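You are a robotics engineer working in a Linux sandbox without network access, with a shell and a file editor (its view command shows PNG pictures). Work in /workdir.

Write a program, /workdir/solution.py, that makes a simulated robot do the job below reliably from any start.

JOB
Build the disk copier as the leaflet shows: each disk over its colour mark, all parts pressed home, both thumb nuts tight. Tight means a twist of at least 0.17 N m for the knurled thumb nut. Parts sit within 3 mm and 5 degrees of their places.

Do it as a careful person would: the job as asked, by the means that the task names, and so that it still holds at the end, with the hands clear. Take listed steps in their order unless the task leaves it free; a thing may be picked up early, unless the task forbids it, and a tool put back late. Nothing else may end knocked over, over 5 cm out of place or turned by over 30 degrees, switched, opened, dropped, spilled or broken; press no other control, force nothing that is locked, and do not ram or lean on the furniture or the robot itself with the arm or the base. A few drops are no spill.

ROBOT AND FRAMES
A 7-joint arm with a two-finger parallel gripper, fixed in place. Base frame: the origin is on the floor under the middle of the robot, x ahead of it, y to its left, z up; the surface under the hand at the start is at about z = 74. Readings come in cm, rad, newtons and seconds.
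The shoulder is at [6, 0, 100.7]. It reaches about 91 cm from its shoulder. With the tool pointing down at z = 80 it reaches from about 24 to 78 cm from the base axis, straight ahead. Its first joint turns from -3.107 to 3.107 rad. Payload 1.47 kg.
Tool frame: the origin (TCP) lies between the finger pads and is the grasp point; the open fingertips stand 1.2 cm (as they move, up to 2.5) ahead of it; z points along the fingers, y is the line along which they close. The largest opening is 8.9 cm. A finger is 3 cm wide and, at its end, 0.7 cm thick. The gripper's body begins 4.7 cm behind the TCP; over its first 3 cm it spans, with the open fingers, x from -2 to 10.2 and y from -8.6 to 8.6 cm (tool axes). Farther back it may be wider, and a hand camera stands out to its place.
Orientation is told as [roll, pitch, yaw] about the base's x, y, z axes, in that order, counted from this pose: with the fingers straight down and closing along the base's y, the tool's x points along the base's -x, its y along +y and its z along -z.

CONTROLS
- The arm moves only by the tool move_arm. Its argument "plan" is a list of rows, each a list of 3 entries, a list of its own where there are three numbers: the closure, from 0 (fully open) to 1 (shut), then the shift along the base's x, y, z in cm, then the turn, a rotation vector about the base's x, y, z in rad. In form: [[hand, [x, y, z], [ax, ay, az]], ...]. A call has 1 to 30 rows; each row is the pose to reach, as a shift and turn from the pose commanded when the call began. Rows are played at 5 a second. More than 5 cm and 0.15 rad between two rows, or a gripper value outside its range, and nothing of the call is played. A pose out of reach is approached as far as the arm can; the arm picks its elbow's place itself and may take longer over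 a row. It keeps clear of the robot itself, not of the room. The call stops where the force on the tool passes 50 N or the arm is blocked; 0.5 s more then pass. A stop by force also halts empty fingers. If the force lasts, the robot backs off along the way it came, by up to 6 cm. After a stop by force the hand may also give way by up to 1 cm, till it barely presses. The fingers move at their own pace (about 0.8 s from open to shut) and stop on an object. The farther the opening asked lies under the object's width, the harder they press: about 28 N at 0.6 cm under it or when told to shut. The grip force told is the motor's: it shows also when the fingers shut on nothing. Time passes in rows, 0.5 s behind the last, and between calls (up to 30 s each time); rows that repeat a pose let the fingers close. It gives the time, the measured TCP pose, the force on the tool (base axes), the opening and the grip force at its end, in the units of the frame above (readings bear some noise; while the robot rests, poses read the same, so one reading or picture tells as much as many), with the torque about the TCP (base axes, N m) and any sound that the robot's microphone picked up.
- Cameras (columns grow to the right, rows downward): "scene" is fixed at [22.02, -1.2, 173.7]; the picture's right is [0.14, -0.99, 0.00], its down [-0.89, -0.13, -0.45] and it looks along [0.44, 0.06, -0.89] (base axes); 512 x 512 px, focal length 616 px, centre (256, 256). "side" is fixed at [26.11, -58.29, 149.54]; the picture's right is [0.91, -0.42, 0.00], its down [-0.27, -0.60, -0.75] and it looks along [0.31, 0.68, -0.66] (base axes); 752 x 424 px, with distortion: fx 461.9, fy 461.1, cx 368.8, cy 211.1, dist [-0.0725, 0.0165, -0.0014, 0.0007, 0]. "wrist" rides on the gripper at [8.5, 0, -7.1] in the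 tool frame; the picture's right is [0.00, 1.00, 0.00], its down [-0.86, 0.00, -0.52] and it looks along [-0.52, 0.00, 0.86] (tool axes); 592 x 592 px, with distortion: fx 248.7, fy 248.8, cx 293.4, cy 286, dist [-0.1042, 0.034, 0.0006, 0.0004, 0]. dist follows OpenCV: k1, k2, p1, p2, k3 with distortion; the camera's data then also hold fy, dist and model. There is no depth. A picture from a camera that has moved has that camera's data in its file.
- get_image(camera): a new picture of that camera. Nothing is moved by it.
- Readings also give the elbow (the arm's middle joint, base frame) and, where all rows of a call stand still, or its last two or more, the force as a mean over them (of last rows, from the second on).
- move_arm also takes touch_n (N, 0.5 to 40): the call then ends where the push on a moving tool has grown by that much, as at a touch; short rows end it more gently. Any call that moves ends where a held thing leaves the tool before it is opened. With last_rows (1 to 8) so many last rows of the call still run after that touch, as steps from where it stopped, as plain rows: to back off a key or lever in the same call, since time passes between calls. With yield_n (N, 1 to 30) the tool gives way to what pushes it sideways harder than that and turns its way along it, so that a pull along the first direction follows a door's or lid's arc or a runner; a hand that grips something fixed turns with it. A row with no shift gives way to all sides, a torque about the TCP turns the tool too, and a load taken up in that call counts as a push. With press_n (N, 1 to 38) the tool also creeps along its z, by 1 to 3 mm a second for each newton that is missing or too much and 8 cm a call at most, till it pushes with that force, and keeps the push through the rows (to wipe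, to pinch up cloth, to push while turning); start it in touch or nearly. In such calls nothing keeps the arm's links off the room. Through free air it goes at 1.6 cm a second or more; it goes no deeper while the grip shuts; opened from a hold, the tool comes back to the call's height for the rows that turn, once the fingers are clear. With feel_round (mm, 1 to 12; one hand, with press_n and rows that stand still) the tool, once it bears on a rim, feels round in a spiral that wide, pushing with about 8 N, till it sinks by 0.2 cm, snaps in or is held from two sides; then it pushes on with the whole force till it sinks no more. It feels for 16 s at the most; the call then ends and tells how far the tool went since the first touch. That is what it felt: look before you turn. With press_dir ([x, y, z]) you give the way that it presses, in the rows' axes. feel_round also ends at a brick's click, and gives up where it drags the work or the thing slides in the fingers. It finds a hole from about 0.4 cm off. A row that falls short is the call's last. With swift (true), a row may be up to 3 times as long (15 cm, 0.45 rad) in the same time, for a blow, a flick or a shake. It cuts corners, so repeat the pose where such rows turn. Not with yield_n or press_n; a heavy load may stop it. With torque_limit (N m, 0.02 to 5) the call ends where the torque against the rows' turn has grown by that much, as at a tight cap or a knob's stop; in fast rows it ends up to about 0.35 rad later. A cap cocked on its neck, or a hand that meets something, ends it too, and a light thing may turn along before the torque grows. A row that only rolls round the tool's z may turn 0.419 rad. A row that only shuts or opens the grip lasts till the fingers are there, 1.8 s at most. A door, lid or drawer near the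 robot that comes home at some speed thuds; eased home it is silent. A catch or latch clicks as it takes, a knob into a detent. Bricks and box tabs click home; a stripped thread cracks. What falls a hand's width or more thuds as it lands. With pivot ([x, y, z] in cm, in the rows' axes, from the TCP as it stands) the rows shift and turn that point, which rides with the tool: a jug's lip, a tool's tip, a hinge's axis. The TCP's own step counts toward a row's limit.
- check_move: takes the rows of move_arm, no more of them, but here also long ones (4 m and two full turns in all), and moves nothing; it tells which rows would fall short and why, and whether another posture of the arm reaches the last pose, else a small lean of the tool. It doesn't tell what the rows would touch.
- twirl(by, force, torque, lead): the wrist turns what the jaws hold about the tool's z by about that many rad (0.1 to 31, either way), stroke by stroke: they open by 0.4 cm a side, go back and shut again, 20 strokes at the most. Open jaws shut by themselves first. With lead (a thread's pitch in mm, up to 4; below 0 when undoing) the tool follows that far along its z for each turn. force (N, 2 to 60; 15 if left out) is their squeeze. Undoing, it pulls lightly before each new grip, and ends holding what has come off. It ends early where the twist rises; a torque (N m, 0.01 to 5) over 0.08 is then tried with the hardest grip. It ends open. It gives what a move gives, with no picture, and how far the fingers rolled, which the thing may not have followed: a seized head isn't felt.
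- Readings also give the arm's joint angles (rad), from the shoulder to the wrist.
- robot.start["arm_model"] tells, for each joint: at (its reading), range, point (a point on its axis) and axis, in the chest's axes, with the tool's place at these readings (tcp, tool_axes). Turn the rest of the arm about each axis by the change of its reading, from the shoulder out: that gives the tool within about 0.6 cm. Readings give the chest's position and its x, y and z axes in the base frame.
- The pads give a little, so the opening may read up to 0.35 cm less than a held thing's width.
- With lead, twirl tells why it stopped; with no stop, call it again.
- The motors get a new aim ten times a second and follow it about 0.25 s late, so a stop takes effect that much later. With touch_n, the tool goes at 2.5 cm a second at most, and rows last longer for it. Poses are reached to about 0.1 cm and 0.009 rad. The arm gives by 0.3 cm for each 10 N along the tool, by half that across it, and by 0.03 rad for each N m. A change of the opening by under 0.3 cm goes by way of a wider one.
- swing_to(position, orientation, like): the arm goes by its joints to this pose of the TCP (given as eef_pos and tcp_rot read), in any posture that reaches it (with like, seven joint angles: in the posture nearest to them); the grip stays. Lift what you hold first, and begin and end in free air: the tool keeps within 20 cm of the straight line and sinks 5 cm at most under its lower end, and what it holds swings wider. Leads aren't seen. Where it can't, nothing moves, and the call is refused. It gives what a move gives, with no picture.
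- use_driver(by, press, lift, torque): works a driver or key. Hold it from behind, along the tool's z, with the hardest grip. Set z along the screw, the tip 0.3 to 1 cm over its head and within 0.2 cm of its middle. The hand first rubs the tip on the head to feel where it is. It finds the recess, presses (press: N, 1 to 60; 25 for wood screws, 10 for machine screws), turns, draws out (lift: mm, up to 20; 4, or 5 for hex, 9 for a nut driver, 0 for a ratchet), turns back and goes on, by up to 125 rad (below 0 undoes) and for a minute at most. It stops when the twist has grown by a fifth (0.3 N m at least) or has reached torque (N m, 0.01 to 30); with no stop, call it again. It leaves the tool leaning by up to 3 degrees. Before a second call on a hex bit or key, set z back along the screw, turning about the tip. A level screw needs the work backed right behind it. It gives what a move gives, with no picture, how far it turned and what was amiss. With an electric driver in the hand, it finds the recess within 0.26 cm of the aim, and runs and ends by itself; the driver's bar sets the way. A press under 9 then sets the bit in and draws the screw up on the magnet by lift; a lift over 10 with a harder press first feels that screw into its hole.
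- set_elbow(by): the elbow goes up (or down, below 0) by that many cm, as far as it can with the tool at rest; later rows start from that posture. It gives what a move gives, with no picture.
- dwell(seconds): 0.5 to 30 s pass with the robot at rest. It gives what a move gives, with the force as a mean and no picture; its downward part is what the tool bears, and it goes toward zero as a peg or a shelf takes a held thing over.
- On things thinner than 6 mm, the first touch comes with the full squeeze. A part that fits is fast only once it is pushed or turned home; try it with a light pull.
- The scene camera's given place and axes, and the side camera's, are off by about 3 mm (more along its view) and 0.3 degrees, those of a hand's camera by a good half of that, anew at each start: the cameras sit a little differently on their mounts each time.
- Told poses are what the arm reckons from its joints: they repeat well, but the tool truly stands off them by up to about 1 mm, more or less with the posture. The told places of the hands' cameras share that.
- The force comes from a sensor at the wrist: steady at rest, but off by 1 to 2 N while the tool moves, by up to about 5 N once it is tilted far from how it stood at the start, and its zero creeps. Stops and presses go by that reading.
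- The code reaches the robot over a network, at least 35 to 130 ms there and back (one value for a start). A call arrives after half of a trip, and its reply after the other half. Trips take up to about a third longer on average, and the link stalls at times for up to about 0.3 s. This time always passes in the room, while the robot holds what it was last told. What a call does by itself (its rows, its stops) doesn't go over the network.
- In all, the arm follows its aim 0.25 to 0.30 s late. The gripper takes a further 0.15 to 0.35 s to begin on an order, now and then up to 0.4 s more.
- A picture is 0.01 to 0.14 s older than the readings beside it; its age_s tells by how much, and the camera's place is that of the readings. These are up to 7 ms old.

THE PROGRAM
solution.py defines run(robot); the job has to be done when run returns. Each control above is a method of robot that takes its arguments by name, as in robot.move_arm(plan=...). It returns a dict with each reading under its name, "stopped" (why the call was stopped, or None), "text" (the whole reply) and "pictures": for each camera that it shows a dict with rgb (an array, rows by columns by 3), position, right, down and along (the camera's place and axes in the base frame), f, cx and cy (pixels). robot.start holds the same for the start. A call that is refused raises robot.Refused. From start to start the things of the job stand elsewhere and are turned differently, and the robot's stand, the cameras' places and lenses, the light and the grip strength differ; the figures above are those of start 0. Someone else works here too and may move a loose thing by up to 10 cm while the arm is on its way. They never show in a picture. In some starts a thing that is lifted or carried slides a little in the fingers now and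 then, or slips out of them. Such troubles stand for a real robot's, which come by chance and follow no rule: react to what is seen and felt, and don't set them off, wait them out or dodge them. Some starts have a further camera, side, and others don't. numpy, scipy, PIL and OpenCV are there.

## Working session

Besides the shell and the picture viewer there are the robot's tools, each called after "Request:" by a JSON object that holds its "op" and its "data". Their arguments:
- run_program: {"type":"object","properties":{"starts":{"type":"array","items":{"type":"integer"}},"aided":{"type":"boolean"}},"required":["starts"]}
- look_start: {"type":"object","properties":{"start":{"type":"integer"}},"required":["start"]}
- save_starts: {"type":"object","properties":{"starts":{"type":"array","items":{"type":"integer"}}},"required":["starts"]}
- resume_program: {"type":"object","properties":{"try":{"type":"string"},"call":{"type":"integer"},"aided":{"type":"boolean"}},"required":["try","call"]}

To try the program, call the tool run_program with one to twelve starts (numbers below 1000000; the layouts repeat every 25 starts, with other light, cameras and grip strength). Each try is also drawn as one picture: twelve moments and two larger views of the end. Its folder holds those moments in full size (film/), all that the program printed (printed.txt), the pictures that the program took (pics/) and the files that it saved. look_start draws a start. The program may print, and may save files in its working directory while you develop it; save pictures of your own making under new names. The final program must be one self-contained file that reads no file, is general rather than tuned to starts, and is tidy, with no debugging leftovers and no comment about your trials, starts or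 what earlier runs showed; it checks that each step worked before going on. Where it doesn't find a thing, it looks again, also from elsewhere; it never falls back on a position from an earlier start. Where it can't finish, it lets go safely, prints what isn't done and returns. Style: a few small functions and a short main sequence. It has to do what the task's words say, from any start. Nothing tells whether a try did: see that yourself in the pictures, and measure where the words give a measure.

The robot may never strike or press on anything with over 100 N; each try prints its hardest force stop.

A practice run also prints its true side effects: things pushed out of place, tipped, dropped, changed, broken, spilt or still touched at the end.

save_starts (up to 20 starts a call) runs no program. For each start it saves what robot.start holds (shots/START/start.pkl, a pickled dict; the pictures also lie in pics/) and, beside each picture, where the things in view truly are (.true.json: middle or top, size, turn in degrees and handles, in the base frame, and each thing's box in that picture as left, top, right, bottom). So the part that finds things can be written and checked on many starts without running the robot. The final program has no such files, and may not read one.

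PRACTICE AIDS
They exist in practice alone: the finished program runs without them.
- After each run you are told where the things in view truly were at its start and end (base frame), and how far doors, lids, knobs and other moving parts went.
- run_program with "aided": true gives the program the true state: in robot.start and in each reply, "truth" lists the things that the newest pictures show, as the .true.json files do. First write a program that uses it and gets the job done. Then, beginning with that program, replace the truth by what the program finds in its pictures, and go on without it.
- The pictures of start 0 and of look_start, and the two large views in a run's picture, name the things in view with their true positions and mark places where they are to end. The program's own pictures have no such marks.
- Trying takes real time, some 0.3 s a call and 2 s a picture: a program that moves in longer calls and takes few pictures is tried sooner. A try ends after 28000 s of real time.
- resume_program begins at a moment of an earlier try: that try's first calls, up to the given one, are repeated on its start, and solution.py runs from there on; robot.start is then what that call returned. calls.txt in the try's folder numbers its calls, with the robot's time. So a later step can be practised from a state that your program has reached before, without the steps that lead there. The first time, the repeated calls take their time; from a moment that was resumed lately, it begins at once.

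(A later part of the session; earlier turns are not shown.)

```bash
cd /workdir && cat src/10_geometry* src/20_parts*
```

```text
"""Builds the disk copier: finds the parts, fits them in the leaflet's order, tightens the nuts.

Lengths are in cm, angles in rad. A pose is a 4 x 4 matrix; a part's frame has its origin in the
middle of its underside and the axes of the copier's base when the part is fitted.
"""
import itertools
from collections import namedtuple

import cv2
import numpy as np
from scipy import ndimage, optimize
from scipy.spatial.transform import Rotation

PI = np.pi
X, Y, Z = np.eye(3)
DOWN = np.diag([-1.0, 1.0, -1.0, 1.0])
RANDOM = np.random.default_rng(0)
BOX_EDGES = [(i, i | bit) for i in range(8) for bit in (1, 2, 4) if not i & bit]


class Trouble(Exception):
    """A step did not work."""


# ---------------------------------------------------------------- geometry

def shift(*offset):
    pose = np.eye(4)
    pose[:3, 3] = np.hstack(offset)
    return pose


def turn(vector):
    pose = np.eye(4)
    pose[:3, :3] = Rotation.from_rotvec(vector).as_matrix()
    return pose


def flat(x, y, z, yaw):
    return shift(x, y, z) @ turn(yaw * Z)


def frame(origin, axes):
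    pose = shift(origin)
    u, _, vt = np.linalg.svd(np.transpose(axes))
    pose[:3, :3] = u @ vt
    return pose


def inverse(pose):
    return np.linalg.inv(pose)


def apply(pose, points):
    return np.asarray(points) @ pose[:3, :3].T + pose[:3, 3]


def unit(vectors):
    return vectors / (np.linalg.norm(vectors, axis=-1, keepdims=True) + 1e-12)


def rotation_between(a, b):
    return Rotation.from_matrix(b[..., :3, :3] @ np.swapaxes(a[..., :3, :3], -1, -2)).as_rotvec()


def step_between(a, b):
    """The shift and the turn that lead from one pose to another."""
    return np.r_[(b - a)[:3, 3], rotation_between(a, b)]


def nearly(a, b, distance, angle):
    return (np.linalg.norm((a - b)[..., :3, 3], axis=-1) < distance) & (np.linalg.norm(rotation_between(a, b), axis=-1) < angle)


def heading(vector):
    return np.arctan2(vector[..., 1], vector[..., 0])


def wrap(angle):
    return (angle + PI) % (2 * PI) - PI


class Boxes(namedtuple("Boxes", "poses halves")):
    """A solid made of boxes."""

    def at(self, pose):
        return Boxes(pose @ self.poses, self.halves)

    def corners(self):
        signs = np.array(list(itertools.product((-1, 1), repeat=3)))
        local = signs * self.halves[:, None]
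        return (local @ self.poses[:, :3, :3].swapaxes(1, 2) + self.poses[:, None, :3, 3]).reshape(-1, 3)


def union(solids):
    solids = list(solids)
    return Boxes(np.concatenate([s.poses for s in solids]), np.concatenate([s.halves for s in solids]))


def box(x, y, z):
    """The box that spans three ranges; a single number stands for the range from minus it to it."""
    spans = np.array([(-r, r) if np.isscalar(r) else sorted(r) for r in (x, y, z)], float)
    return Boxes(shift(spans.mean(1))[None], np.diff(spans).T / 2)


def cylinder(radius, z, x=0.0, y=0.0):
    slat = box(radius * np.cos(PI / 8), radius * np.sin(PI / 8), z)
    return union(slat.at(flat(x, y, 0, k * PI / 4)) for k in range(4))


def span(solid):
    heights = solid.corners()[:, 2]
    return heights.min(), heights.max()


def distances(points, solid):
    """How far each point is from each of a solid's boxes."""
    axes = solid.poses[:, :3, :3]
    local = (points @ np.hstack(axes)).reshape(*points.shape[:-1], len(axes), 3) - np.einsum("oi,oij->oj", solid.poses[:, :3, 3], axes)
    return np.linalg.norm(np.maximum(abs(local) - solid.halves, 0), axis=-1)


def gap(poses, halves, others, reach=1.5):
    """For each of n placings of a solid, given as (n, m, 4, 4) poses, its distance from others."""
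    n, m, o = np.nonzero(distances(poses[..., :3, 3], others) < np.linalg.norm(halves, axis=1)[:, None] + reach)
    a, b = poses[n, m, :3, :3].swapaxes(1, 2), others.poses[o, :3, :3].swapaxes(1, 2)
    axes = np.concatenate([a, b, unit(np.cross(a[:, :, None], b[:, None]).reshape(-1, 9, 3) + 1e-6 * a[:, :1])], axis=1)
    apart = (abs(axes @ (poses[n, m] - others.poses[o])[:, :3, 3:]) - abs(axes @ a.swapaxes(1, 2)) @ halves[m, :, None]
             - abs(axes @ b.swapaxes(1, 2)) @ others.halves[o, :, None])
    result = np.full(len(poses), reach)
    np.minimum.at(result, n, apart[..., 0].max(axis=1, initial=-99))
    return result


def ray_hits(origins, steps, solids, shrink=0.0):
    """The share of each step at which it enters the first of the solids; inf where it meets none."""
    axes = solids.poses[:, :3, :3]
    start = np.einsum("...oi,oij->...oj", np.asarray(origins)[..., None, :] - solids.poses[:, :3, 3], axes)
    step = np.einsum("...i,oij->...oj", steps, axes) + 1e-12
    halves = np.maximum(solids.halves - shrink, 0)
    near, far = (-np.sign(step) * halves - start) / step, (np.sign(step) * halves - start) / step
    enter, leave = near.max(-1), far.min(-1)
    return np.where((enter < leave) & (enter > 0), enter, np.inf).min(-1)


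def outline(solid):
    """The edges of a solid's boxes, as pairs of points."""
    edges = solid.corners().reshape(-1, 8, 3)[:, BOX_EDGES].reshape(-1, 2, 3)
    edges = np.unique(edges.round(4), axis=0)
    return edges[np.linalg.norm(edges[:, 1] - edges[:, 0], axis=1) > 1e-3]


def ring(radius, x, y, z, count=12):
    angles = np.linspace(0, 2 * PI, count + 1)
    radius = radius / np.cos(PI / count)
    points = np.c_[x + radius * np.cos(angles), y + radius * np.sin(angles), np.full(count + 1, z)]
    return np.stack([points[:-1], points[1:]], axis=1)


# ---------------------------------------------------------------- the kit

# solid: what it fills; edges: what shows of it; grips: solids with the axis to pinch them along;
# alike: the turns that leave it the same; marks: eight points on its top that lack its colour, and eight that have it.
Shape = namedtuple("Shape", "solid edges colour grips alike marks", defaults=((), (np.eye(4),), np.zeros((0, 3))))
HALF_TURNS = [turn(k * PI * Z) for k in range(2)]
QUARTER_TURNS = [turn(k * PI / 2 * Z) for k in range(4)]
ATTITUDES = [turn(k * PI / 2 * axis) for k, axis in ((0, X), (1, X), (-1, X), (1, Y), (-1, Y), (2, X))]
DISK_COLOURS = ("red", "orange", "yellow", "green", "blue", "white")
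NUTS = ("left nut", "right nut")
LOOSE = ("fan", "power module", "heat sink", *NUTS)
LEAFLETS = ("first leaflet", "second leaflet", "third leaflet")
DISK_X = -5.02 + 1.7 * np.arange(6)
POST_X, POST_TOP, STUD_TOP = 12.0, 14.7, 15.9
TABLE, BOARD, SLAB, RESTS = 74.0, 2.48, 1.8, 1.2
WIDEST = 8.9
PITCH = 0.08

# Where each part ends on the base, in the leaflet's order; mouth is the height at which it enters.
Seat = namedtuple("Seat", "x y z yaw mouth snaps", defaults=(False,))
SEATS = {
    "power module": Seat(9.8, -2.8, 2.7, 0, 3.1, True), "heat sink": Seat(9.8, 2.8, 2.7, 0, 3.1, True),
    "outer memory": Seat(7.5, 0, 2.7, 0, 3.2, True), "inner memory": Seat(5.6, 0, 2.7, 0, 3.2, True),
    "fan": Seat(-7.43, 0, 2.5, 0, 3.7),
    "boot stick": Seat(-11.35, -3.41, 2.7, 0, 3.3, True), "dust filter": Seat(-9.82, 0, 2.5, 0, 3.85),
    "back wall": Seat(-0.77, 3.72, 1.1, 0, 2.5), "front wall": Seat(-0.77, -3.72, 1.1, PI, 2.5),
    **{f"{colour} disk": Seat(x, 0, 3.12, 0, 9.9, True) for colour, x in zip(DISK_COLOURS, DISK_X)},
    "top bar": Seat(0, 0, POST_TOP, 0, STUD_TOP),
    "left nut": Seat(-POST_X, 0, POST_TOP + 0.6, 0, STUD_TOP),
    "right nut": Seat(POST_X, 0, POST_TOP + 0.6, 0, STUD_TOP),
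}


def edges_of(*solids):
    return np.concatenate([outline(solid) for solid in solids])


def patch(x, y, z, half_x, half_y):
    return box((x - half_x, x + half_x), (y - half_y, y + half_y), (z, z))


def face_ring(radius, x, z):
    return ring(radius, 0, z, x, 16)[..., [2, 0, 1]]


def base_shape():
    rims = [(9.8, 2.8, 3.09, 1.48, 1.49), (9.8, -2.8, 3.07, 1.4, 1.79), (7.5, 0, 3.16, 0.37, 3.69),
            (5.6, 0, 3.16, 0.37, 3.69), (-7.52, 0, 3.65, 0.97, 3.31), (-9.9, 0, 3.83, 0.485, 3.41),
            (-11.47, -3.44, 3.29, 0.46, 0.9)]
    marks = [patch(x, -4.68, BOARD, 0.5, 0.37) for x in DISK_X]
    tongues = [patch(x, -0.7, 3.045, 0.11, 1.51) for x in DISK_X]
    slots = [patch(-0.78, y, BOARD, 5.25, 0.22) for y in (-3.77, 3.77)]
    body = box(12.91, 4.95, (0, BOARD - 0.03))
    sockets = [box((x - a, x + a), (y - b, y + b), (0, z)) for x, y, z, a, b in rims]
    posts = [cylinder(r, (0, z), x) for x in (-POST_X, POST_X) for r, z in ((0.63, POST_TOP), (0.27, STUD_TOP))]
    rings = [ring(r, x, 0, z) for x in (-POST_X, POST_X) for r, z in ((0.6, POST_TOP), (0.15, STUD_TOP))]
    edges = edges_of(body, *marks, *tongues, *slots, *(patch(*rim) for rim in rims))
    return Shape(union([body, *sockets, *posts]), np.concatenate([edges, *rings]), "dark")


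def block_shape(x, y, z, colour, alike, prints=()):
    body = box(x / 2, y / 2, z)
    grips = [(body, axis) for axis in range(3) if 2 * body.halves[0, axis] < WIDEST - 1]
    return Shape(body, np.concatenate([outline(body), *prints]), colour, grips, alike)


def tabbed_shape(thick, wide, high, tab, top, colour, alike, prints):
    """A plate with a tab on its upper edge."""
    body, lug = box(thick / 2, wide / 2, (0, high)), box(thick / 2, tab, (high, top))
    path = [(-wide / 2, 0), (-wide / 2, high), (tab[0], high), (tab[0], top), (tab[1], top), (tab[1], high),
            (wide / 2, high), (wide / 2, 0)]
    a, b = (np.c_[np.full(8, side * thick / 2), path] for side in (-1, 1))
    edges = [np.stack(pair, axis=1) for pair in ((a, b), (a, np.roll(a, 1, 0)), (b, np.roll(b, 1, 0)))]
    both = union([body, lug])
    return Shape(both, np.concatenate(edges + prints), colour, [(body, 1), (lug, 1), (both, 0)], alike)


def disk_shape(colour):
    panels = [box((x, x), 3.09, (0.3, 9.3)) for x in (-0.47, 0.47)] + [box((0.47, 0.47), 2.6, (2.55, 8.46))]
    look = "pale" if colour == "white" else f"{colour} frame"
    return tabbed_shape(0.94, 7.0, 10.0, (-2.86, -0.56), 11.47, look, [np.eye(4)], [edges_of(*panels)])


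def power_shape():
    caps = [ring(0.39, 0, y, 1.8, 8) for y in (-0.7, 0.7)]
    marks = np.concatenate([ring(r, 0, y, 1.8, 4)[:, 0] for r in (0.1, 0.47) for y in (-0.7, 0.7)])
    return block_shape(2.2, 3.0, (0, 1.8), "black", HALF_TURNS, caps)._replace(marks=marks)


def sink_shape():
    rows = (-0.78, -0.26, 0.26, 0.78)
    slits = union(box((1.2, 1.2), (y - 0.08, y + 0.08), (0.4, 2.0)) for y in rows)
    sides = [outline(slits.at(quarter)) for quarter in QUARTER_TURNS]
    tops = [outline(patch(0, y, 2.0, 1.2, 0.08).at(quarter)) for y in rows for quarter in QUARTER_TURNS[:2]]
    return block_shape(2.4, 2.4, (0, 2.0), "gold", QUARTER_TURNS, sides + tops)


def memory_shape():
    card = box(0.06, 3.4, (0, 3.0))
    chips = [box(0.14, (y - 0.66, y + 0.66), (0.9, 2.78)) for y in (-2.47, -0.83, 0.83, 2.47)]
    contacts = [box(0.07, y, (0, 0.5)) for y in ((-3.25, 0.85), (1.05, 3.25))]
    body = box(0.15, 3.4, (0, 3.0))
    return Shape(union([card, *chips]), edges_of(card, *chips, *contacts), "black", [(body, 1), (body, 0)])


def stick_shape():
    plug = box(0.22, 0.6, (0, 1.14))
    shape = block_shape(0.78, 1.64, (1.14, 4.46), "purple", HALF_TURNS, [outline(plug)])
    return shape._replace(solid=union([shape.solid, plug]))


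def wall_shape():
    plate = box(5.2, 0.2, (0, 8.8))
    ribs = [box((max(x - 0.3, -5.2), min(x + 0.3, 5.2)), (-0.6, -0.2), (1.6, 8.25)) for x in np.arange(-3, 4) * 1.7]
    return Shape(union([plate, *ribs]), edges_of(plate, *ribs), "grey", [(box(5.2, (-0.6, 0.2), (0, 8.8)), 1)])


def nut_shape():
    rings = [ring(r, 0, 0, z, count) for z in (0, 1.2) for r, count in ((1.2, 16), (0.26, 6))]
    return Shape(cylinder(1.2, (0, 1.2)), np.concatenate(rings), "gold", [(box(0.4, 1.2, (0, 1.2)), 1)],
                 [turn(k * PI / 6 * Z) for k in range(6)], np.concatenate([ring(r, 0, 0, 1.2, 8)[:, 0] for r in (0.08, 0.7)]))


def slab_shape(*prints):
    body = box(7.34, 13.45, (0, SLAB))
    return Shape(body, edges_of(body, *prints), "beige")


def leaflet_shape():
    sheet = box(21, (0, 0.3), (0, 29.7)).at(turn(-0.51 * X))
    return Shape(sheet, outline(sheet), "paper")


SHAPES = {
    **dict.fromkeys(LEAFLETS, leaflet_shape()),
    "battery": Shape(box(11.4, 3.1, (0, 3.1)), None, "dark"),
    "cell holder": Shape(union([box(1.85, 4.25, (0, 1.4)), box(1.0, 3.4, (1.4, 2.5))]), None, "pink"),
    "bar rests": Shape(union(box((x - 0.6, x + 0.6), 3, (-RESTS, 0)) for x in (-7.75, 7.75)), None, "beige"),
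    "base": base_shape(),
    "rack": slab_shape(),
    "tray": slab_shape(patch(-4.5, 7.0, SLAB, 0.79, 3.07)),
    "power module": power_shape(),
    "heat sink": sink_shape(),
    "outer memory": memory_shape(), "inner memory": memory_shape(),
    "fan": block_shape(1.5, 6.0, (0, 6.0), "black", HALF_TURNS,
                       [face_ring(r, side * x, 3.0) for r, x in ((2.77, 0.75), (1.05, 0.75)) for side in (-1, 1)]),
    "boot stick": stick_shape(),
    "dust filter": tabbed_shape(0.46, 6.16, 6.18, (-1.06, 1.06), 7.78, "white", HALF_TURNS,
                                [face_ring(2.67, x, 3.0) for x in (-0.23, 0.23)]),
    "back wall": wall_shape(), "front wall": wall_shape(),
    **{f"{colour} disk": disk_shape(colour) for colour in DISK_COLOURS},
    "top bar": block_shape(26.2, 4.78, (0, 0.6), "dark", HALF_TURNS,
                           [ring(0.33, x, 0, 0.6, 8) for x in (-POST_X, POST_X)]),
    "left nut": nut_shape(), "right nut": nut_shape(),
}

MARKS = np.array([[(x + k, -4.68, BOARD) for k in (-0.2, 0, 0.2)] for x in DISK_X])      # the base's colour marks
RACK_FRONT = box(7.34, (-13.45, 5.5), (0, SLAB))      # what the disks leave in sight of the rack

# The slots of the rack and the tray, in their frames.
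FAN_SLOT = flat(-4.5, 7.0, 0.4, 0)
DISK_SLOTS = [flat(x, 9.0, 0.4, 0) for x in 2.4 * (np.arange(6) - 2.5)]
SLOTS = {
    "back wall": ("rack", flat(0, 0.5, 0.4, 0)), "front wall": ("rack", flat(0, -5.0, 0.4, 0)),
    "dust filter": ("rack", flat(0, -11.0, 0.4, PI / 2)), "boot stick": ("tray", flat(-5.0, -9.5, 1.0, 0)),
    "inner memory": ("tray", flat(0.5, 7.0, 0.8, 0)), "outer memory": ("tray", flat(4.5, 7.0, 0.8, 0)),
}


LENS = frame([8.5, 0, -7.05], [Y, [-0.856, 0, -0.517], [-0.517, 0, 0.856]])      # the camera in the tool frame


def fingertip(opening):
    """How far the fingertips stand ahead of the TCP."""
    return np.sqrt(5.14 ** 2 - (opening / 2 - 1) ** 2) - 2.59


def hand_solid(inner, outer=None):
    """The gripper and its camera in the tool frame, for all openings from inner to outer."""
    outer = inner if outer is None else outer
    tip, a, b = max(fingertip(inner), fingertip(outer)), inner / 2, outer / 2
    finger = union([box(1.5, (a, b + 0.7), (tip - 4.7, tip)), box(0.85, (a, b + 1.3), (tip - 4.7, tip - 0.95)),
                    box(1.4, (a, b + 1.7), (-5, tip - 3.9)), box(1.4, (a, b + 3.3), (-6, tip - 5.0)),
                    box(1.4, (a, 5.1 + 0.41 * outer), (-9, tip - 6.0))])
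    body = [box((-2.1, 3.0), 5.2, (-7.7, -4.7)), box((-2.6, 3.2), 5.2, (-10, -7.7)), box((-3.1, 3.5), 5.0, (-12.5, -10)),
            box(3.75, 4.7, (-29, -12.5)), box((-5.7, -3), 1.55, (-11.4, -8.15)),
            box((7.0, 10.8), 1.5, (-10.4, -6.4)), box((3, 8), 0.6, (-12.8, -9))]
    return union([finger, finger.at(turn(PI * Z)), *body])
```

```bash
cd /workdir && cat src/30_vision* src/35_find*
```

```text
# ---------------------------------------------------------------- pictures

GAMMA = 2.2
LIGHT = (np.arange(256, dtype=np.float32) / 255) ** GAMMA      # the light that each pixel value stands for


class View:
    """A picture with its camera; hand is the solid that hides part of it."""

    def __init__(self, picture, hand=None):
        u, _, vt = np.linalg.svd(np.array([picture[k] for k in ("right", "down", "along")]).T)
        self.told = shift(picture["position"])
        self.told[:3, :3] = u @ vt
        self.pose, self.hand = self.told, hand
        self.focal = np.array([picture["f"], picture.get("fy", picture["f"])])
        self.centre = np.array([picture["cx"], picture["cy"]]) - 0.5
        self.dist = picture.get("dist", np.zeros(5))
        self.rgb = np.ascontiguousarray(picture["rgb"], np.uint8)
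        self.eye = self.pose[:3, 3]

    def correct(self, mount):
        self.pose = self.told @ mount
        self.eye = self.pose[:3, 3]
        return self

    def project(self, points):
        local = (points - self.eye) @ self.pose[:3, :3]
        depth = np.maximum(local[..., 2], 1e-3)
        x, y = local[..., 0] / depth, local[..., 1] / depth
        k1, k2, p1, p2, k3 = self.dist
        r = x * x + y * y
        bend = 1 + r * (k1 + r * (k2 + r * k3))
        bent = [x * bend + 2 * p1 * x * y + p2 * (r + 2 * x * x), y * bend + p1 * (r + 2 * y * y) + 2 * p2 * x * y]
        return np.clip(np.stack(bent, -1) * self.focal + self.centre, -1e4, 1e4)

    def frames(self, points, border=3):
        pixels = self.project(points)
        return ((pixels > border) & (pixels < np.array(self.rgb.shape[1::-1]) - 1 - border)).all(-1)

    def shows(self, points, solids):
        solids = solids if self.hand is None else union([solids, self.hand])
        seen = self.frames(points)
        seen[seen] = ray_hits(self.eye, points[seen] - self.eye, solids, 0.01) > 0.999
        return seen


def sample(image, pixels):
    grid = pixels.reshape(len(pixels), -1, 2).astype(np.float32)
    values = cv2.remap(image, grid, None, cv2.INTER_LINEAR, borderMode=cv2.BORDER_REPLICATE)
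    return values.reshape(pixels.shape[:-1] + image.shape[2:])


def edge_points(edges, spacing):
    """Points along the edges, and the edges' directions there."""
    along = edges[:, 1] - edges[:, 0]
    counts = np.maximum(2, np.round(np.linalg.norm(along, axis=1) / spacing)).astype(int)
    which = np.repeat(np.arange(len(edges)), counts)
    share = np.concatenate([(np.arange(c) + 0.5) / c for c in counts])
    return edges[which, 0] + along[which] * share[:, None], unit(along[which])


STEP = 0.5      # px between the samples of an edge profile


def edge_profiles(view, points, tangents, width):
    """How strong an edge the picture has beside each point, from 0 to 1, and the way across it."""
    pixels = view.project(points)
    along = unit(view.project(points + 0.01 * tangents) - pixels)
    across = along[:, ::-1] * (1, -1)
    offsets = np.arange(-width - 1, width + 2) * STEP
    line = pixels[:, None] + offsets[:, None] * across[:, None]
    light = sample(cv2.LUT(view.rgb, LIGHT), np.stack([line + k * along[:, None] for k in (-1, 0, 1)], 1)).mean(1)
    level = ndimage.maximum_filter1d(light.mean(-1), 13, axis=1)[:, 1:-1] + 1e-4
    steps = np.linalg.norm(light[:, 2:] - light[:, :-2], axis=-1)
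    return steps / (1.1 * level + 0.35 * level ** (1 - 1 / GAMMA)), across


Match = namedtuple("Match", "pose share count")      # share: of its edge points, how many were found


def twist(centre, amounts):
    """The motion by a shift and a turn about a centre."""
    return shift(centre + amounts[:3]) @ turn(amounts[3:]) @ shift(-centre)


def loose(xy, yaw, z=0.02, lean=0.001):
    """How far off a standing thing's pose may be: one row for each way that it can move."""
    return np.diag([xy, xy, z, lean, lean, yaw])


def observe(views, points, tangents, solids, motions, scale):
    """Edge profiles at the points that show, and the px by which each of the motions carries them."""
    shown = [(view, view.shows(points, solids)) for view in views]
    shown = [(view, seen) for view, seen in shown if seen.any()]
    if not shown:
        return np.zeros((0, 25)), np.zeros((0, len(motions)))
    slides = [np.stack([view.project(points[seen] + 1e-3 * m[seen]) - view.project(points[seen]) for m in motions], 1)
              * 1e3 for view, seen in shown]
    spread = scale * np.percentile(np.linalg.norm(np.concatenate(slides), axis=(1, 2)), 80)
    width = int(np.clip(2 * spread / STEP, 12, 120))
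    found = [edge_profiles(view, points[seen], tangents[seen], width) for view, seen in shown]
    return (np.concatenate([strength for strength, _ in found]),
            np.concatenate([np.einsum("nki,ni->nk", s, across) for s, (_, across) in zip(slides, found)]))


def best_amounts(profiles, slopes, prior, scale):
    """A narrowing random search for the amounts of motion that bring most points on to edges."""
    random = np.random.default_rng(0)
    telling = np.linalg.norm(slopes, axis=1)
    keep = random.permutation(np.flatnonzero(telling >= 0.15 * np.percentile(telling, 95)))[:900]
    support, slopes = profiles[keep] / (profiles[keep] + 0.15), slopes[keep] / STEP
    rows, middle = np.arange(len(support))[:, None], support.shape[1] // 2
    tries = np.zeros((1, len(prior)))
    for count, size in ((1500, 1.0), (500, 0.35), (300, 0.12), (200, 0.05)):
        blur = np.clip(0.2 * size * scale * np.median(np.linalg.norm(slopes, axis=1)), 0.6, 4)
        sharp = ndimage.gaussian_filter1d(support, blur, axis=1) - ndimage.gaussian_filter1d(support, 7, axis=1)
        sharp[:, [0, -1]] = 0
        fresh = tries[np.arange(count) % len(tries)] + size * scale * random.normal(size=(count, len(prior)))
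        tries = np.concatenate([tries, fresh])
        places = np.clip(np.rint(slopes @ tries.T).astype(int) + middle, 0, 2 * middle)
        scores = sharp[rows, places].mean(0) * np.exp(-0.02 * ((tries + prior) ** 2).sum(1))
        tries = tries[np.argsort(-scores)[:12]]
    return tries[0]


def nearest_edges(profiles):
    """For each profile, how many px off its nearest clear edge lies, and how clear it is."""
    offsets = (np.arange(profiles.shape[1]) - profiles.shape[1] // 2) * STEP
    peaks = np.where(profiles >= ndimage.maximum_filter1d(profiles, 3, axis=1), profiles / (profiles + 0.15), 0)
    at = np.clip((peaks * np.exp(-offsets ** 2 / 4.5)).argmax(1), 1, len(offsets) - 2)
    rows = np.arange(len(profiles))
    a, b, c = (profiles[rows, at + k] for k in (-1, 0, 1))
    fine = np.clip((a - c) / (2 * (a - 2 * b + c) - 1e-9), -1, 1)
    return offsets[at] + fine * STEP, np.clip((b - 0.03) / 0.07, 0, 1)


def polish(offsets, weights, slopes, prior):
    """Robust least squares for the amounts of motion that close the offsets."""
    amounts = np.zeros(len(prior))
    for _ in range(8):
        w = weights / (1 + ((offsets - slopes @ amounts) / 0.6) ** 2)
        amounts = np.linalg.solve(slopes.T @ (w[:, None] * slopes) + 4 * np.eye(len(prior)),
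                                  slopes.T @ (w * offsets) - 4 * prior)
    return amounts


def fit(shape, pose, views, others, doubt, centre=None, searches=(1.0, 0.3)):
    """Moves a shape, within the doubt about its pose, till its edges lie on those of the views."""
    length = np.linalg.norm(shape.edges[:, 1] - shape.edges[:, 0], axis=1).sum()
    points, tangents = edge_points(shape.edges, np.clip(length / 500, 0.2, 0.6))
    centre = apply(pose, middle_of(shape)) if centre is None else centre
    total, now = np.zeros(len(doubt)), pose
    for scale in (*searches, 0, 0):
        world = apply(now, points)
        motions = [way[:3] + np.cross(way[3:], world - centre) for way in doubt]
        profiles, slopes = observe(views, world, tangents @ now[:3, :3].T, union([others, shape.solid.at(now)]),
                                   motions, scale)
        if len(profiles) < 12:
            return Match(pose, 0.0, 0)
        if scale:
            total += best_amounts(profiles, slopes, total, scale)
        else:
            offsets, weights = nearest_edges(profiles)
            amounts = polish(offsets, weights, slopes, total)
            total += amounts
        now = twist(centre, total @ doubt) @ pose
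    return Match(now, float((weights * np.exp(-(offsets - slopes @ amounts) ** 2 / 1.0)).mean()), len(weights))


def middle_of(shape):
    corners = shape.solid.corners()
    return (corners.min(0) + corners.max(0)) / 2


# ---------------------------------------------------------------- finding things

# Redness and yellowness, their spread, and the range of the logarithm of lightness, with its softness.
COLOURS = {
    "beige": (0.04, 0.15, 0.04, -1.1, 0.5, 0.1), "paper": (0.012, 0.045, 0.02, -0.25, 0.6, 0.08),
    "dark": (-0.05, -0.04, 0.14, -9, -0.6, 0.08), "black": (-0.02, -0.03, 0.1, -9, -0.85, 0.17),
    "gold": (0.2, 0.72, 0.24, -1.3, 0.6, 0.1), "purple": (0.27, -0.33, 0.16, -1.4, 0.4, 0.1),
    "pink": (0.24, 0.06, 0.08, -0.9, 0.4, 0.1), "grey": (-0.02, -0.02, 0.05, -0.8, -0.1, 0.08),
    "red": (0.95, 0.48, 0.25, -1.6, 0.3, 0.1), "orange": (0.62, 0.72, 0.2, -1.4, 0.4, 0.1),
    "yellow": (0.13, 0.9, 0.22, -1.2, 0.6, 0.1), "green": (-0.6, 0.25, 0.22, -1.6, 0.3, 0.1),
    "blue": (-0.24, -0.64, 0.21, -1.8, 0.3, 0.1), "white": (0.0, 0.02, 0.05, -0.3, 0.9, 0.1),
    "pale": (-0.01, 0.01, 0.042, -1.0, 0.9, 0.1),
}


def white_of(views):
    """The colour of the gripper's grey body, at the lightness of the room's lighter surfaces."""
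    body = np.mean([np.median(view.rgb[-60:, 200:400], axis=(0, 1)) for view in views], axis=0)
    return body / body.mean() * np.percentile([view.rgb[:450:4, ::4].mean(-1) for view in views], 75)


def filled(layer):
    """A layer in which all that a frame of high values encloses is high as well."""
    frames = cv2.morphologyEx(np.uint8(layer > 0.5), cv2.MORPH_CLOSE, np.ones((5, 5), np.uint8))
    for contour in cv2.findContours(frames, cv2.RETR_EXTERNAL, cv2.CHAIN_APPROX_SIMPLE)[0]:
        cv2.fillConvexPoly(layer, cv2.convexHull(contour), 1)
    return layer


def likeness(rgb, colour):
    """How much white-balanced pixels look of a colour, or framed by it, from 0 to 1."""
    if colour.endswith(" frame"):
        return filled(likeness(rgb, colour.split()[0]))
    redness, yellowness, spread, darkest, lightest, soft = COLOURS[colour]
    r, g, b = np.moveaxis(rgb, -1, 0)
    level = (r + g + b) / 3 + 0.045
    off = ((r - g) / level - redness) ** 2 + (((r + g) / 2 - b) / level - yellowness) ** 2
    light = np.log(level - 0.035)
    return np.exp(-(off / spread ** 2) ** 2 / 8) / (1 + np.exp((darkest - light) / soft) + np.exp((light - lightest) / soft))


def colour_layers(view, colour, white, covers):
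    """For each pixel, its likeness to the colour and a weight: both are 0 where the hand or the covers are."""
    free = np.pad(np.ones(np.subtract(view.rgb.shape[:2], 2), np.float32), 1)
    solid = union([view.hand, *covers])
    ends = solid.corners().reshape(-1, 8, 3)[:, BOX_EDGES]
    points = np.linspace(ends[:, :, 0], ends[:, :, 1], 9, axis=1).reshape(len(ends), -1, 3)
    for pixels, ahead in zip(view.project(points), (points - view.eye) @ view.pose[:3, 2] > 1):
        if ahead.any():
            cv2.fillConvexPoly(free, cv2.convexHull(pixels[ahead].astype(np.int32)), 0)
    return np.dstack([free * likeness(cv2.GaussianBlur(np.float32(view.rgb), None, 0.8) / np.float32(white), colour), free]).astype(np.float32)


def colour_at(points, sights):
    """How much points look of a colour, on average over the sights: views with their colour layers."""
    sums = sum(sample(layers, view.project(points)) for view, layers in sights)
    return sums[..., 0] / (sums[..., 1] + 0.7)


def probes(shape):
    """A shape's largest boxes, a width of border that suits it, and points just within them and at that width outside."""
    volumes = shape.solid.halves.prod(1)
    largest, random = np.argsort(-volumes)[:4], np.random.default_rng(0)
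    body = Boxes(shape.solid.poses[largest], shape.solid.halves[largest])
    which = np.repeat(random.choice(len(largest), 24, p=volumes[largest] / volumes[largest].sum()), 4)
    surface = (random.uniform(-1, 1, (24, 1, 3)) * [(1, 1, 1), (1, -1, -1), (-1, 1, -1), (-1, -1, 1)]).reshape(-1, 3)
    surface /= abs(surface).max(1, keepdims=True)
    border = np.clip(0.1 * body.halves.max() + 0.3, 0.45, 1.2)
    inner, outer = (np.einsum("kij,kj->ki", body.poses[which, :3, :3], surface * np.maximum(body.halves[which] + grow, 0))
                    + body.poses[which, :3, 3] for grow in (-0.35 * border, border))
    return body, border, inner[:48], outer


def contrast(shape, poses, sights):
    """For each pose, how much more of its colour shows within a shape's outline than round it, and how well its marks show."""
    body, border, inner, outer = probes(shape)
    points = np.r_[inner, outer, shape.marks] @ poses[:, :3, :3].swapaxes(1, 2) + poses[:, None, :3, 3]
    within, around, on_marks, by_marks = np.zeros((4, len(poses), 2))
    for view, layers in sights:
        eyes = np.einsum("nij,ni->nj", poses[:, :3, :3], view.eye - poses[:, :3, 3])[:, None]
        inside, outside, marks = np.split(sample(layers, view.project(points)), np.cumsum([len(inner), len(outer)]), axis=1)
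        marks = marks * (unit(eyes - shape.marks)[..., 2:] > 0.25)
        within += inside.sum(1)
        around += (outside * (ray_hits(eyes, outer - eyes, body, -0.35 * border) == np.inf)[..., None]).sum(1)
        on_marks += marks[:, :8].sum(1)
        by_marks += marks[:, 8:].sum(1)
    marked = (by_marks[:, 0] - on_marks[:, 0] - 0.15 * by_marks[:, 1]) / (by_marks[:, 1] + 8)
    return within[:, 0] / (within[:, 1] + 25) - (around[:, 0] + 3) / (around[:, 1] + 10) + np.minimum(marked, 0.45)


def moved(poses, centres, amounts):
    """Poses after shifts and turns about centres."""
    turns = Rotation.from_rotvec(amounts[:, 3:]).as_matrix()
    result = poses.copy()
    result[:, :3] = turns @ poses[:, :3]
    result[:, :3, 3] += centres + amounts[:, :3] - np.einsum("nij,nj->ni", turns, centres)
    return result


def climb(shape, poses, sights, doubt, others):
    """Lets the best of many poses climb, by steps within the doubt, to where the shape stands out most."""
    middle = np.r_[middle_of(shape), 1]
    core = Boxes(shape.solid.poses[:1], np.maximum(shape.solid.halves[:1] - 0.4, 0))

    def merit(poses):
        sunk = np.minimum(gap(poses[:, None] @ core.poses, core.halves, others, 0.0), 0)
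        return contrast(shape, poses, sights) + 0.5 * sunk

    merits = merit(poses)
    for count, size in zip(len(poses) / 25 * 0.8 ** np.arange(12), 0.82 ** np.arange(12)):
        keep = np.argsort(-merits)[:int(count) + 2]
        parents = np.repeat(poses[keep], 8, axis=0)
        young = moved(parents, (parents @ middle)[:, :3], size * RANDOM.normal(size=(len(parents), len(doubt))) @ doubt)
        family = np.concatenate([poses[keep, None], young.reshape(-1, 8, 4, 4)], axis=1)
        merits = np.c_[merits[keep], merit(young).reshape(-1, 8)]
        poses, merits = family[np.arange(len(keep)), merits.argmax(1)], merits.max(1)
    return poses[merits.argmax()], merits.max()


def search(shape, sights, points, others, rest=None, yaws=(-PI, PI), count=1500):
    """Where near the points a shape stands out most, and how much: in any attitude, or shifted and turned from a rest."""
    chances = colour_at(points, sights).ravel().astype(float) ** 3 + 1e-9
    spots = RANDOM.choice(points.reshape(-1, 3), count, p=chances / chances.sum())
    poses, step = np.tile(np.eye(4) if rest is None else rest, (count, 1, 1)), 0.25 + 0.15 * shape.solid.halves.max()
    if rest is None:
        poses[::2, :3, :3] = Rotation.random(count // 2, RANDOM).as_matrix()
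    middles = (poses @ shape.solid.poses[0])[:, :3, 3]
    poses = moved(poses, middles, np.c_[(spots - middles) * (1, 1, rest is None), np.outer(RANDOM.uniform(*yaws, count), Z)])
    return climb(shape, poses, sights, loose(step, 0.25, step, 0.2) if rest is None else loose(step, 0.15, 0, 0), others)


def lattice(centre, reach, heights, step):
    """Points on a grid round the origin of a frame, at some heights; reach: one number, or one for x and one for y."""
    xs, ys = (np.arange(-r, r + step / 2, step) for r in np.broadcast_to(reach, 2))
    return apply(centre, np.stack(np.meshgrid(xs, ys, heights), -1).reshape(len(ys), -1, 3))


def top_of(shape):
    """The middle of a shape's top."""
    corners = shape.solid.corners()
    return corners[corners[:, 2] > corners[:, 2].max() - 0.01].mean(0)


def resting(shape, spot, attitude):
    """The pose of a shape that lies on a spot in some attitude."""
    pose = attitude @ shift(-middle_of(shape))
    return shift(spot - span(shape.solid.at(pose))[0] * Z) @ pose


def locate(shape, spot, sights, others, floors):
    """How well a shape near a spot suits colours and edges, and its pose: flat on one of the floors, or leaning."""
    middle, views, leaning, roughs = middle_of(shape), [view for view, _ in sights], loose(0.2, 0.13, 0.2, 0.13), []
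    for reach in shape.solid.halves.max() * np.array([1, 1, 0.5, 0.3, 0.3, 0.1, 0.1]):
        roughs.append(search(shape, sights, lattice(shift(spot), reach, np.linspace(-0.3, 0.3, 3) * reach, reach / 4), others))
        roughs.sort(key=lambda rough: -rough[1])
        spot = apply(roughs[0][0], middle)
    rests = [resting(shape, spot * (1, 1, 0) + floor * Z, attitude) for floor in floors for attitude in ATTITUDES]
    starts = [(*search(shape, sights, spot[None, None], others, rest, count=150), loose(0.15, 0.08), 0.08)
              for rest in rests if abs(apply(rest, middle)[2] - spot[2]) < 1.2]
    poses = [pose for pose, _ in roughs[:3]]
    for vector in Rotation.create_group("O").as_rotvec():
        pose = poses[0] @ twist(middle, np.r_[0, 0, 0, vector])
        if not any(nearly(pose, other @ alike, 99, 0.1) for other in poses for alike in shape.alike):
            poses.append(pose)
    starts += [(pose, merit, leaning, 0) for pose, merit in zip(poses, contrast(shape, np.array(poses), sights))]

    def fitted(pose, doubt, bonus):
        match = fit(shape, pose, views, others, doubt)
        return contrast(shape, match.pose[None], sights)[0] + match.share + bonus + 0.05 * pose[2, 2], match.pose

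    best = max(merit for _, merit, _, _ in starts)
    found = [fitted(pose, doubt, bonus) for pose, merit, doubt, bonus in starts if merit > best - 0.25]
    for _ in range(2):
        pose = max(found, key=lambda entry: entry[0])[1]
        sliding = loose(0.03, 0.02, 0.03, 0.02)
        sliding[:3, :3] += (0.2 * shape.solid.halves[0] * pose[:3, :3]).T
        found += [fitted(pose @ twist(shape.solid.poses[0, :3, 3], np.r_[0, 0, 0, PI * axis]), sliding, 0) for axis in (0 * X, X, Y, Z)]
    return max(found, key=lambda entry: entry[0])
```

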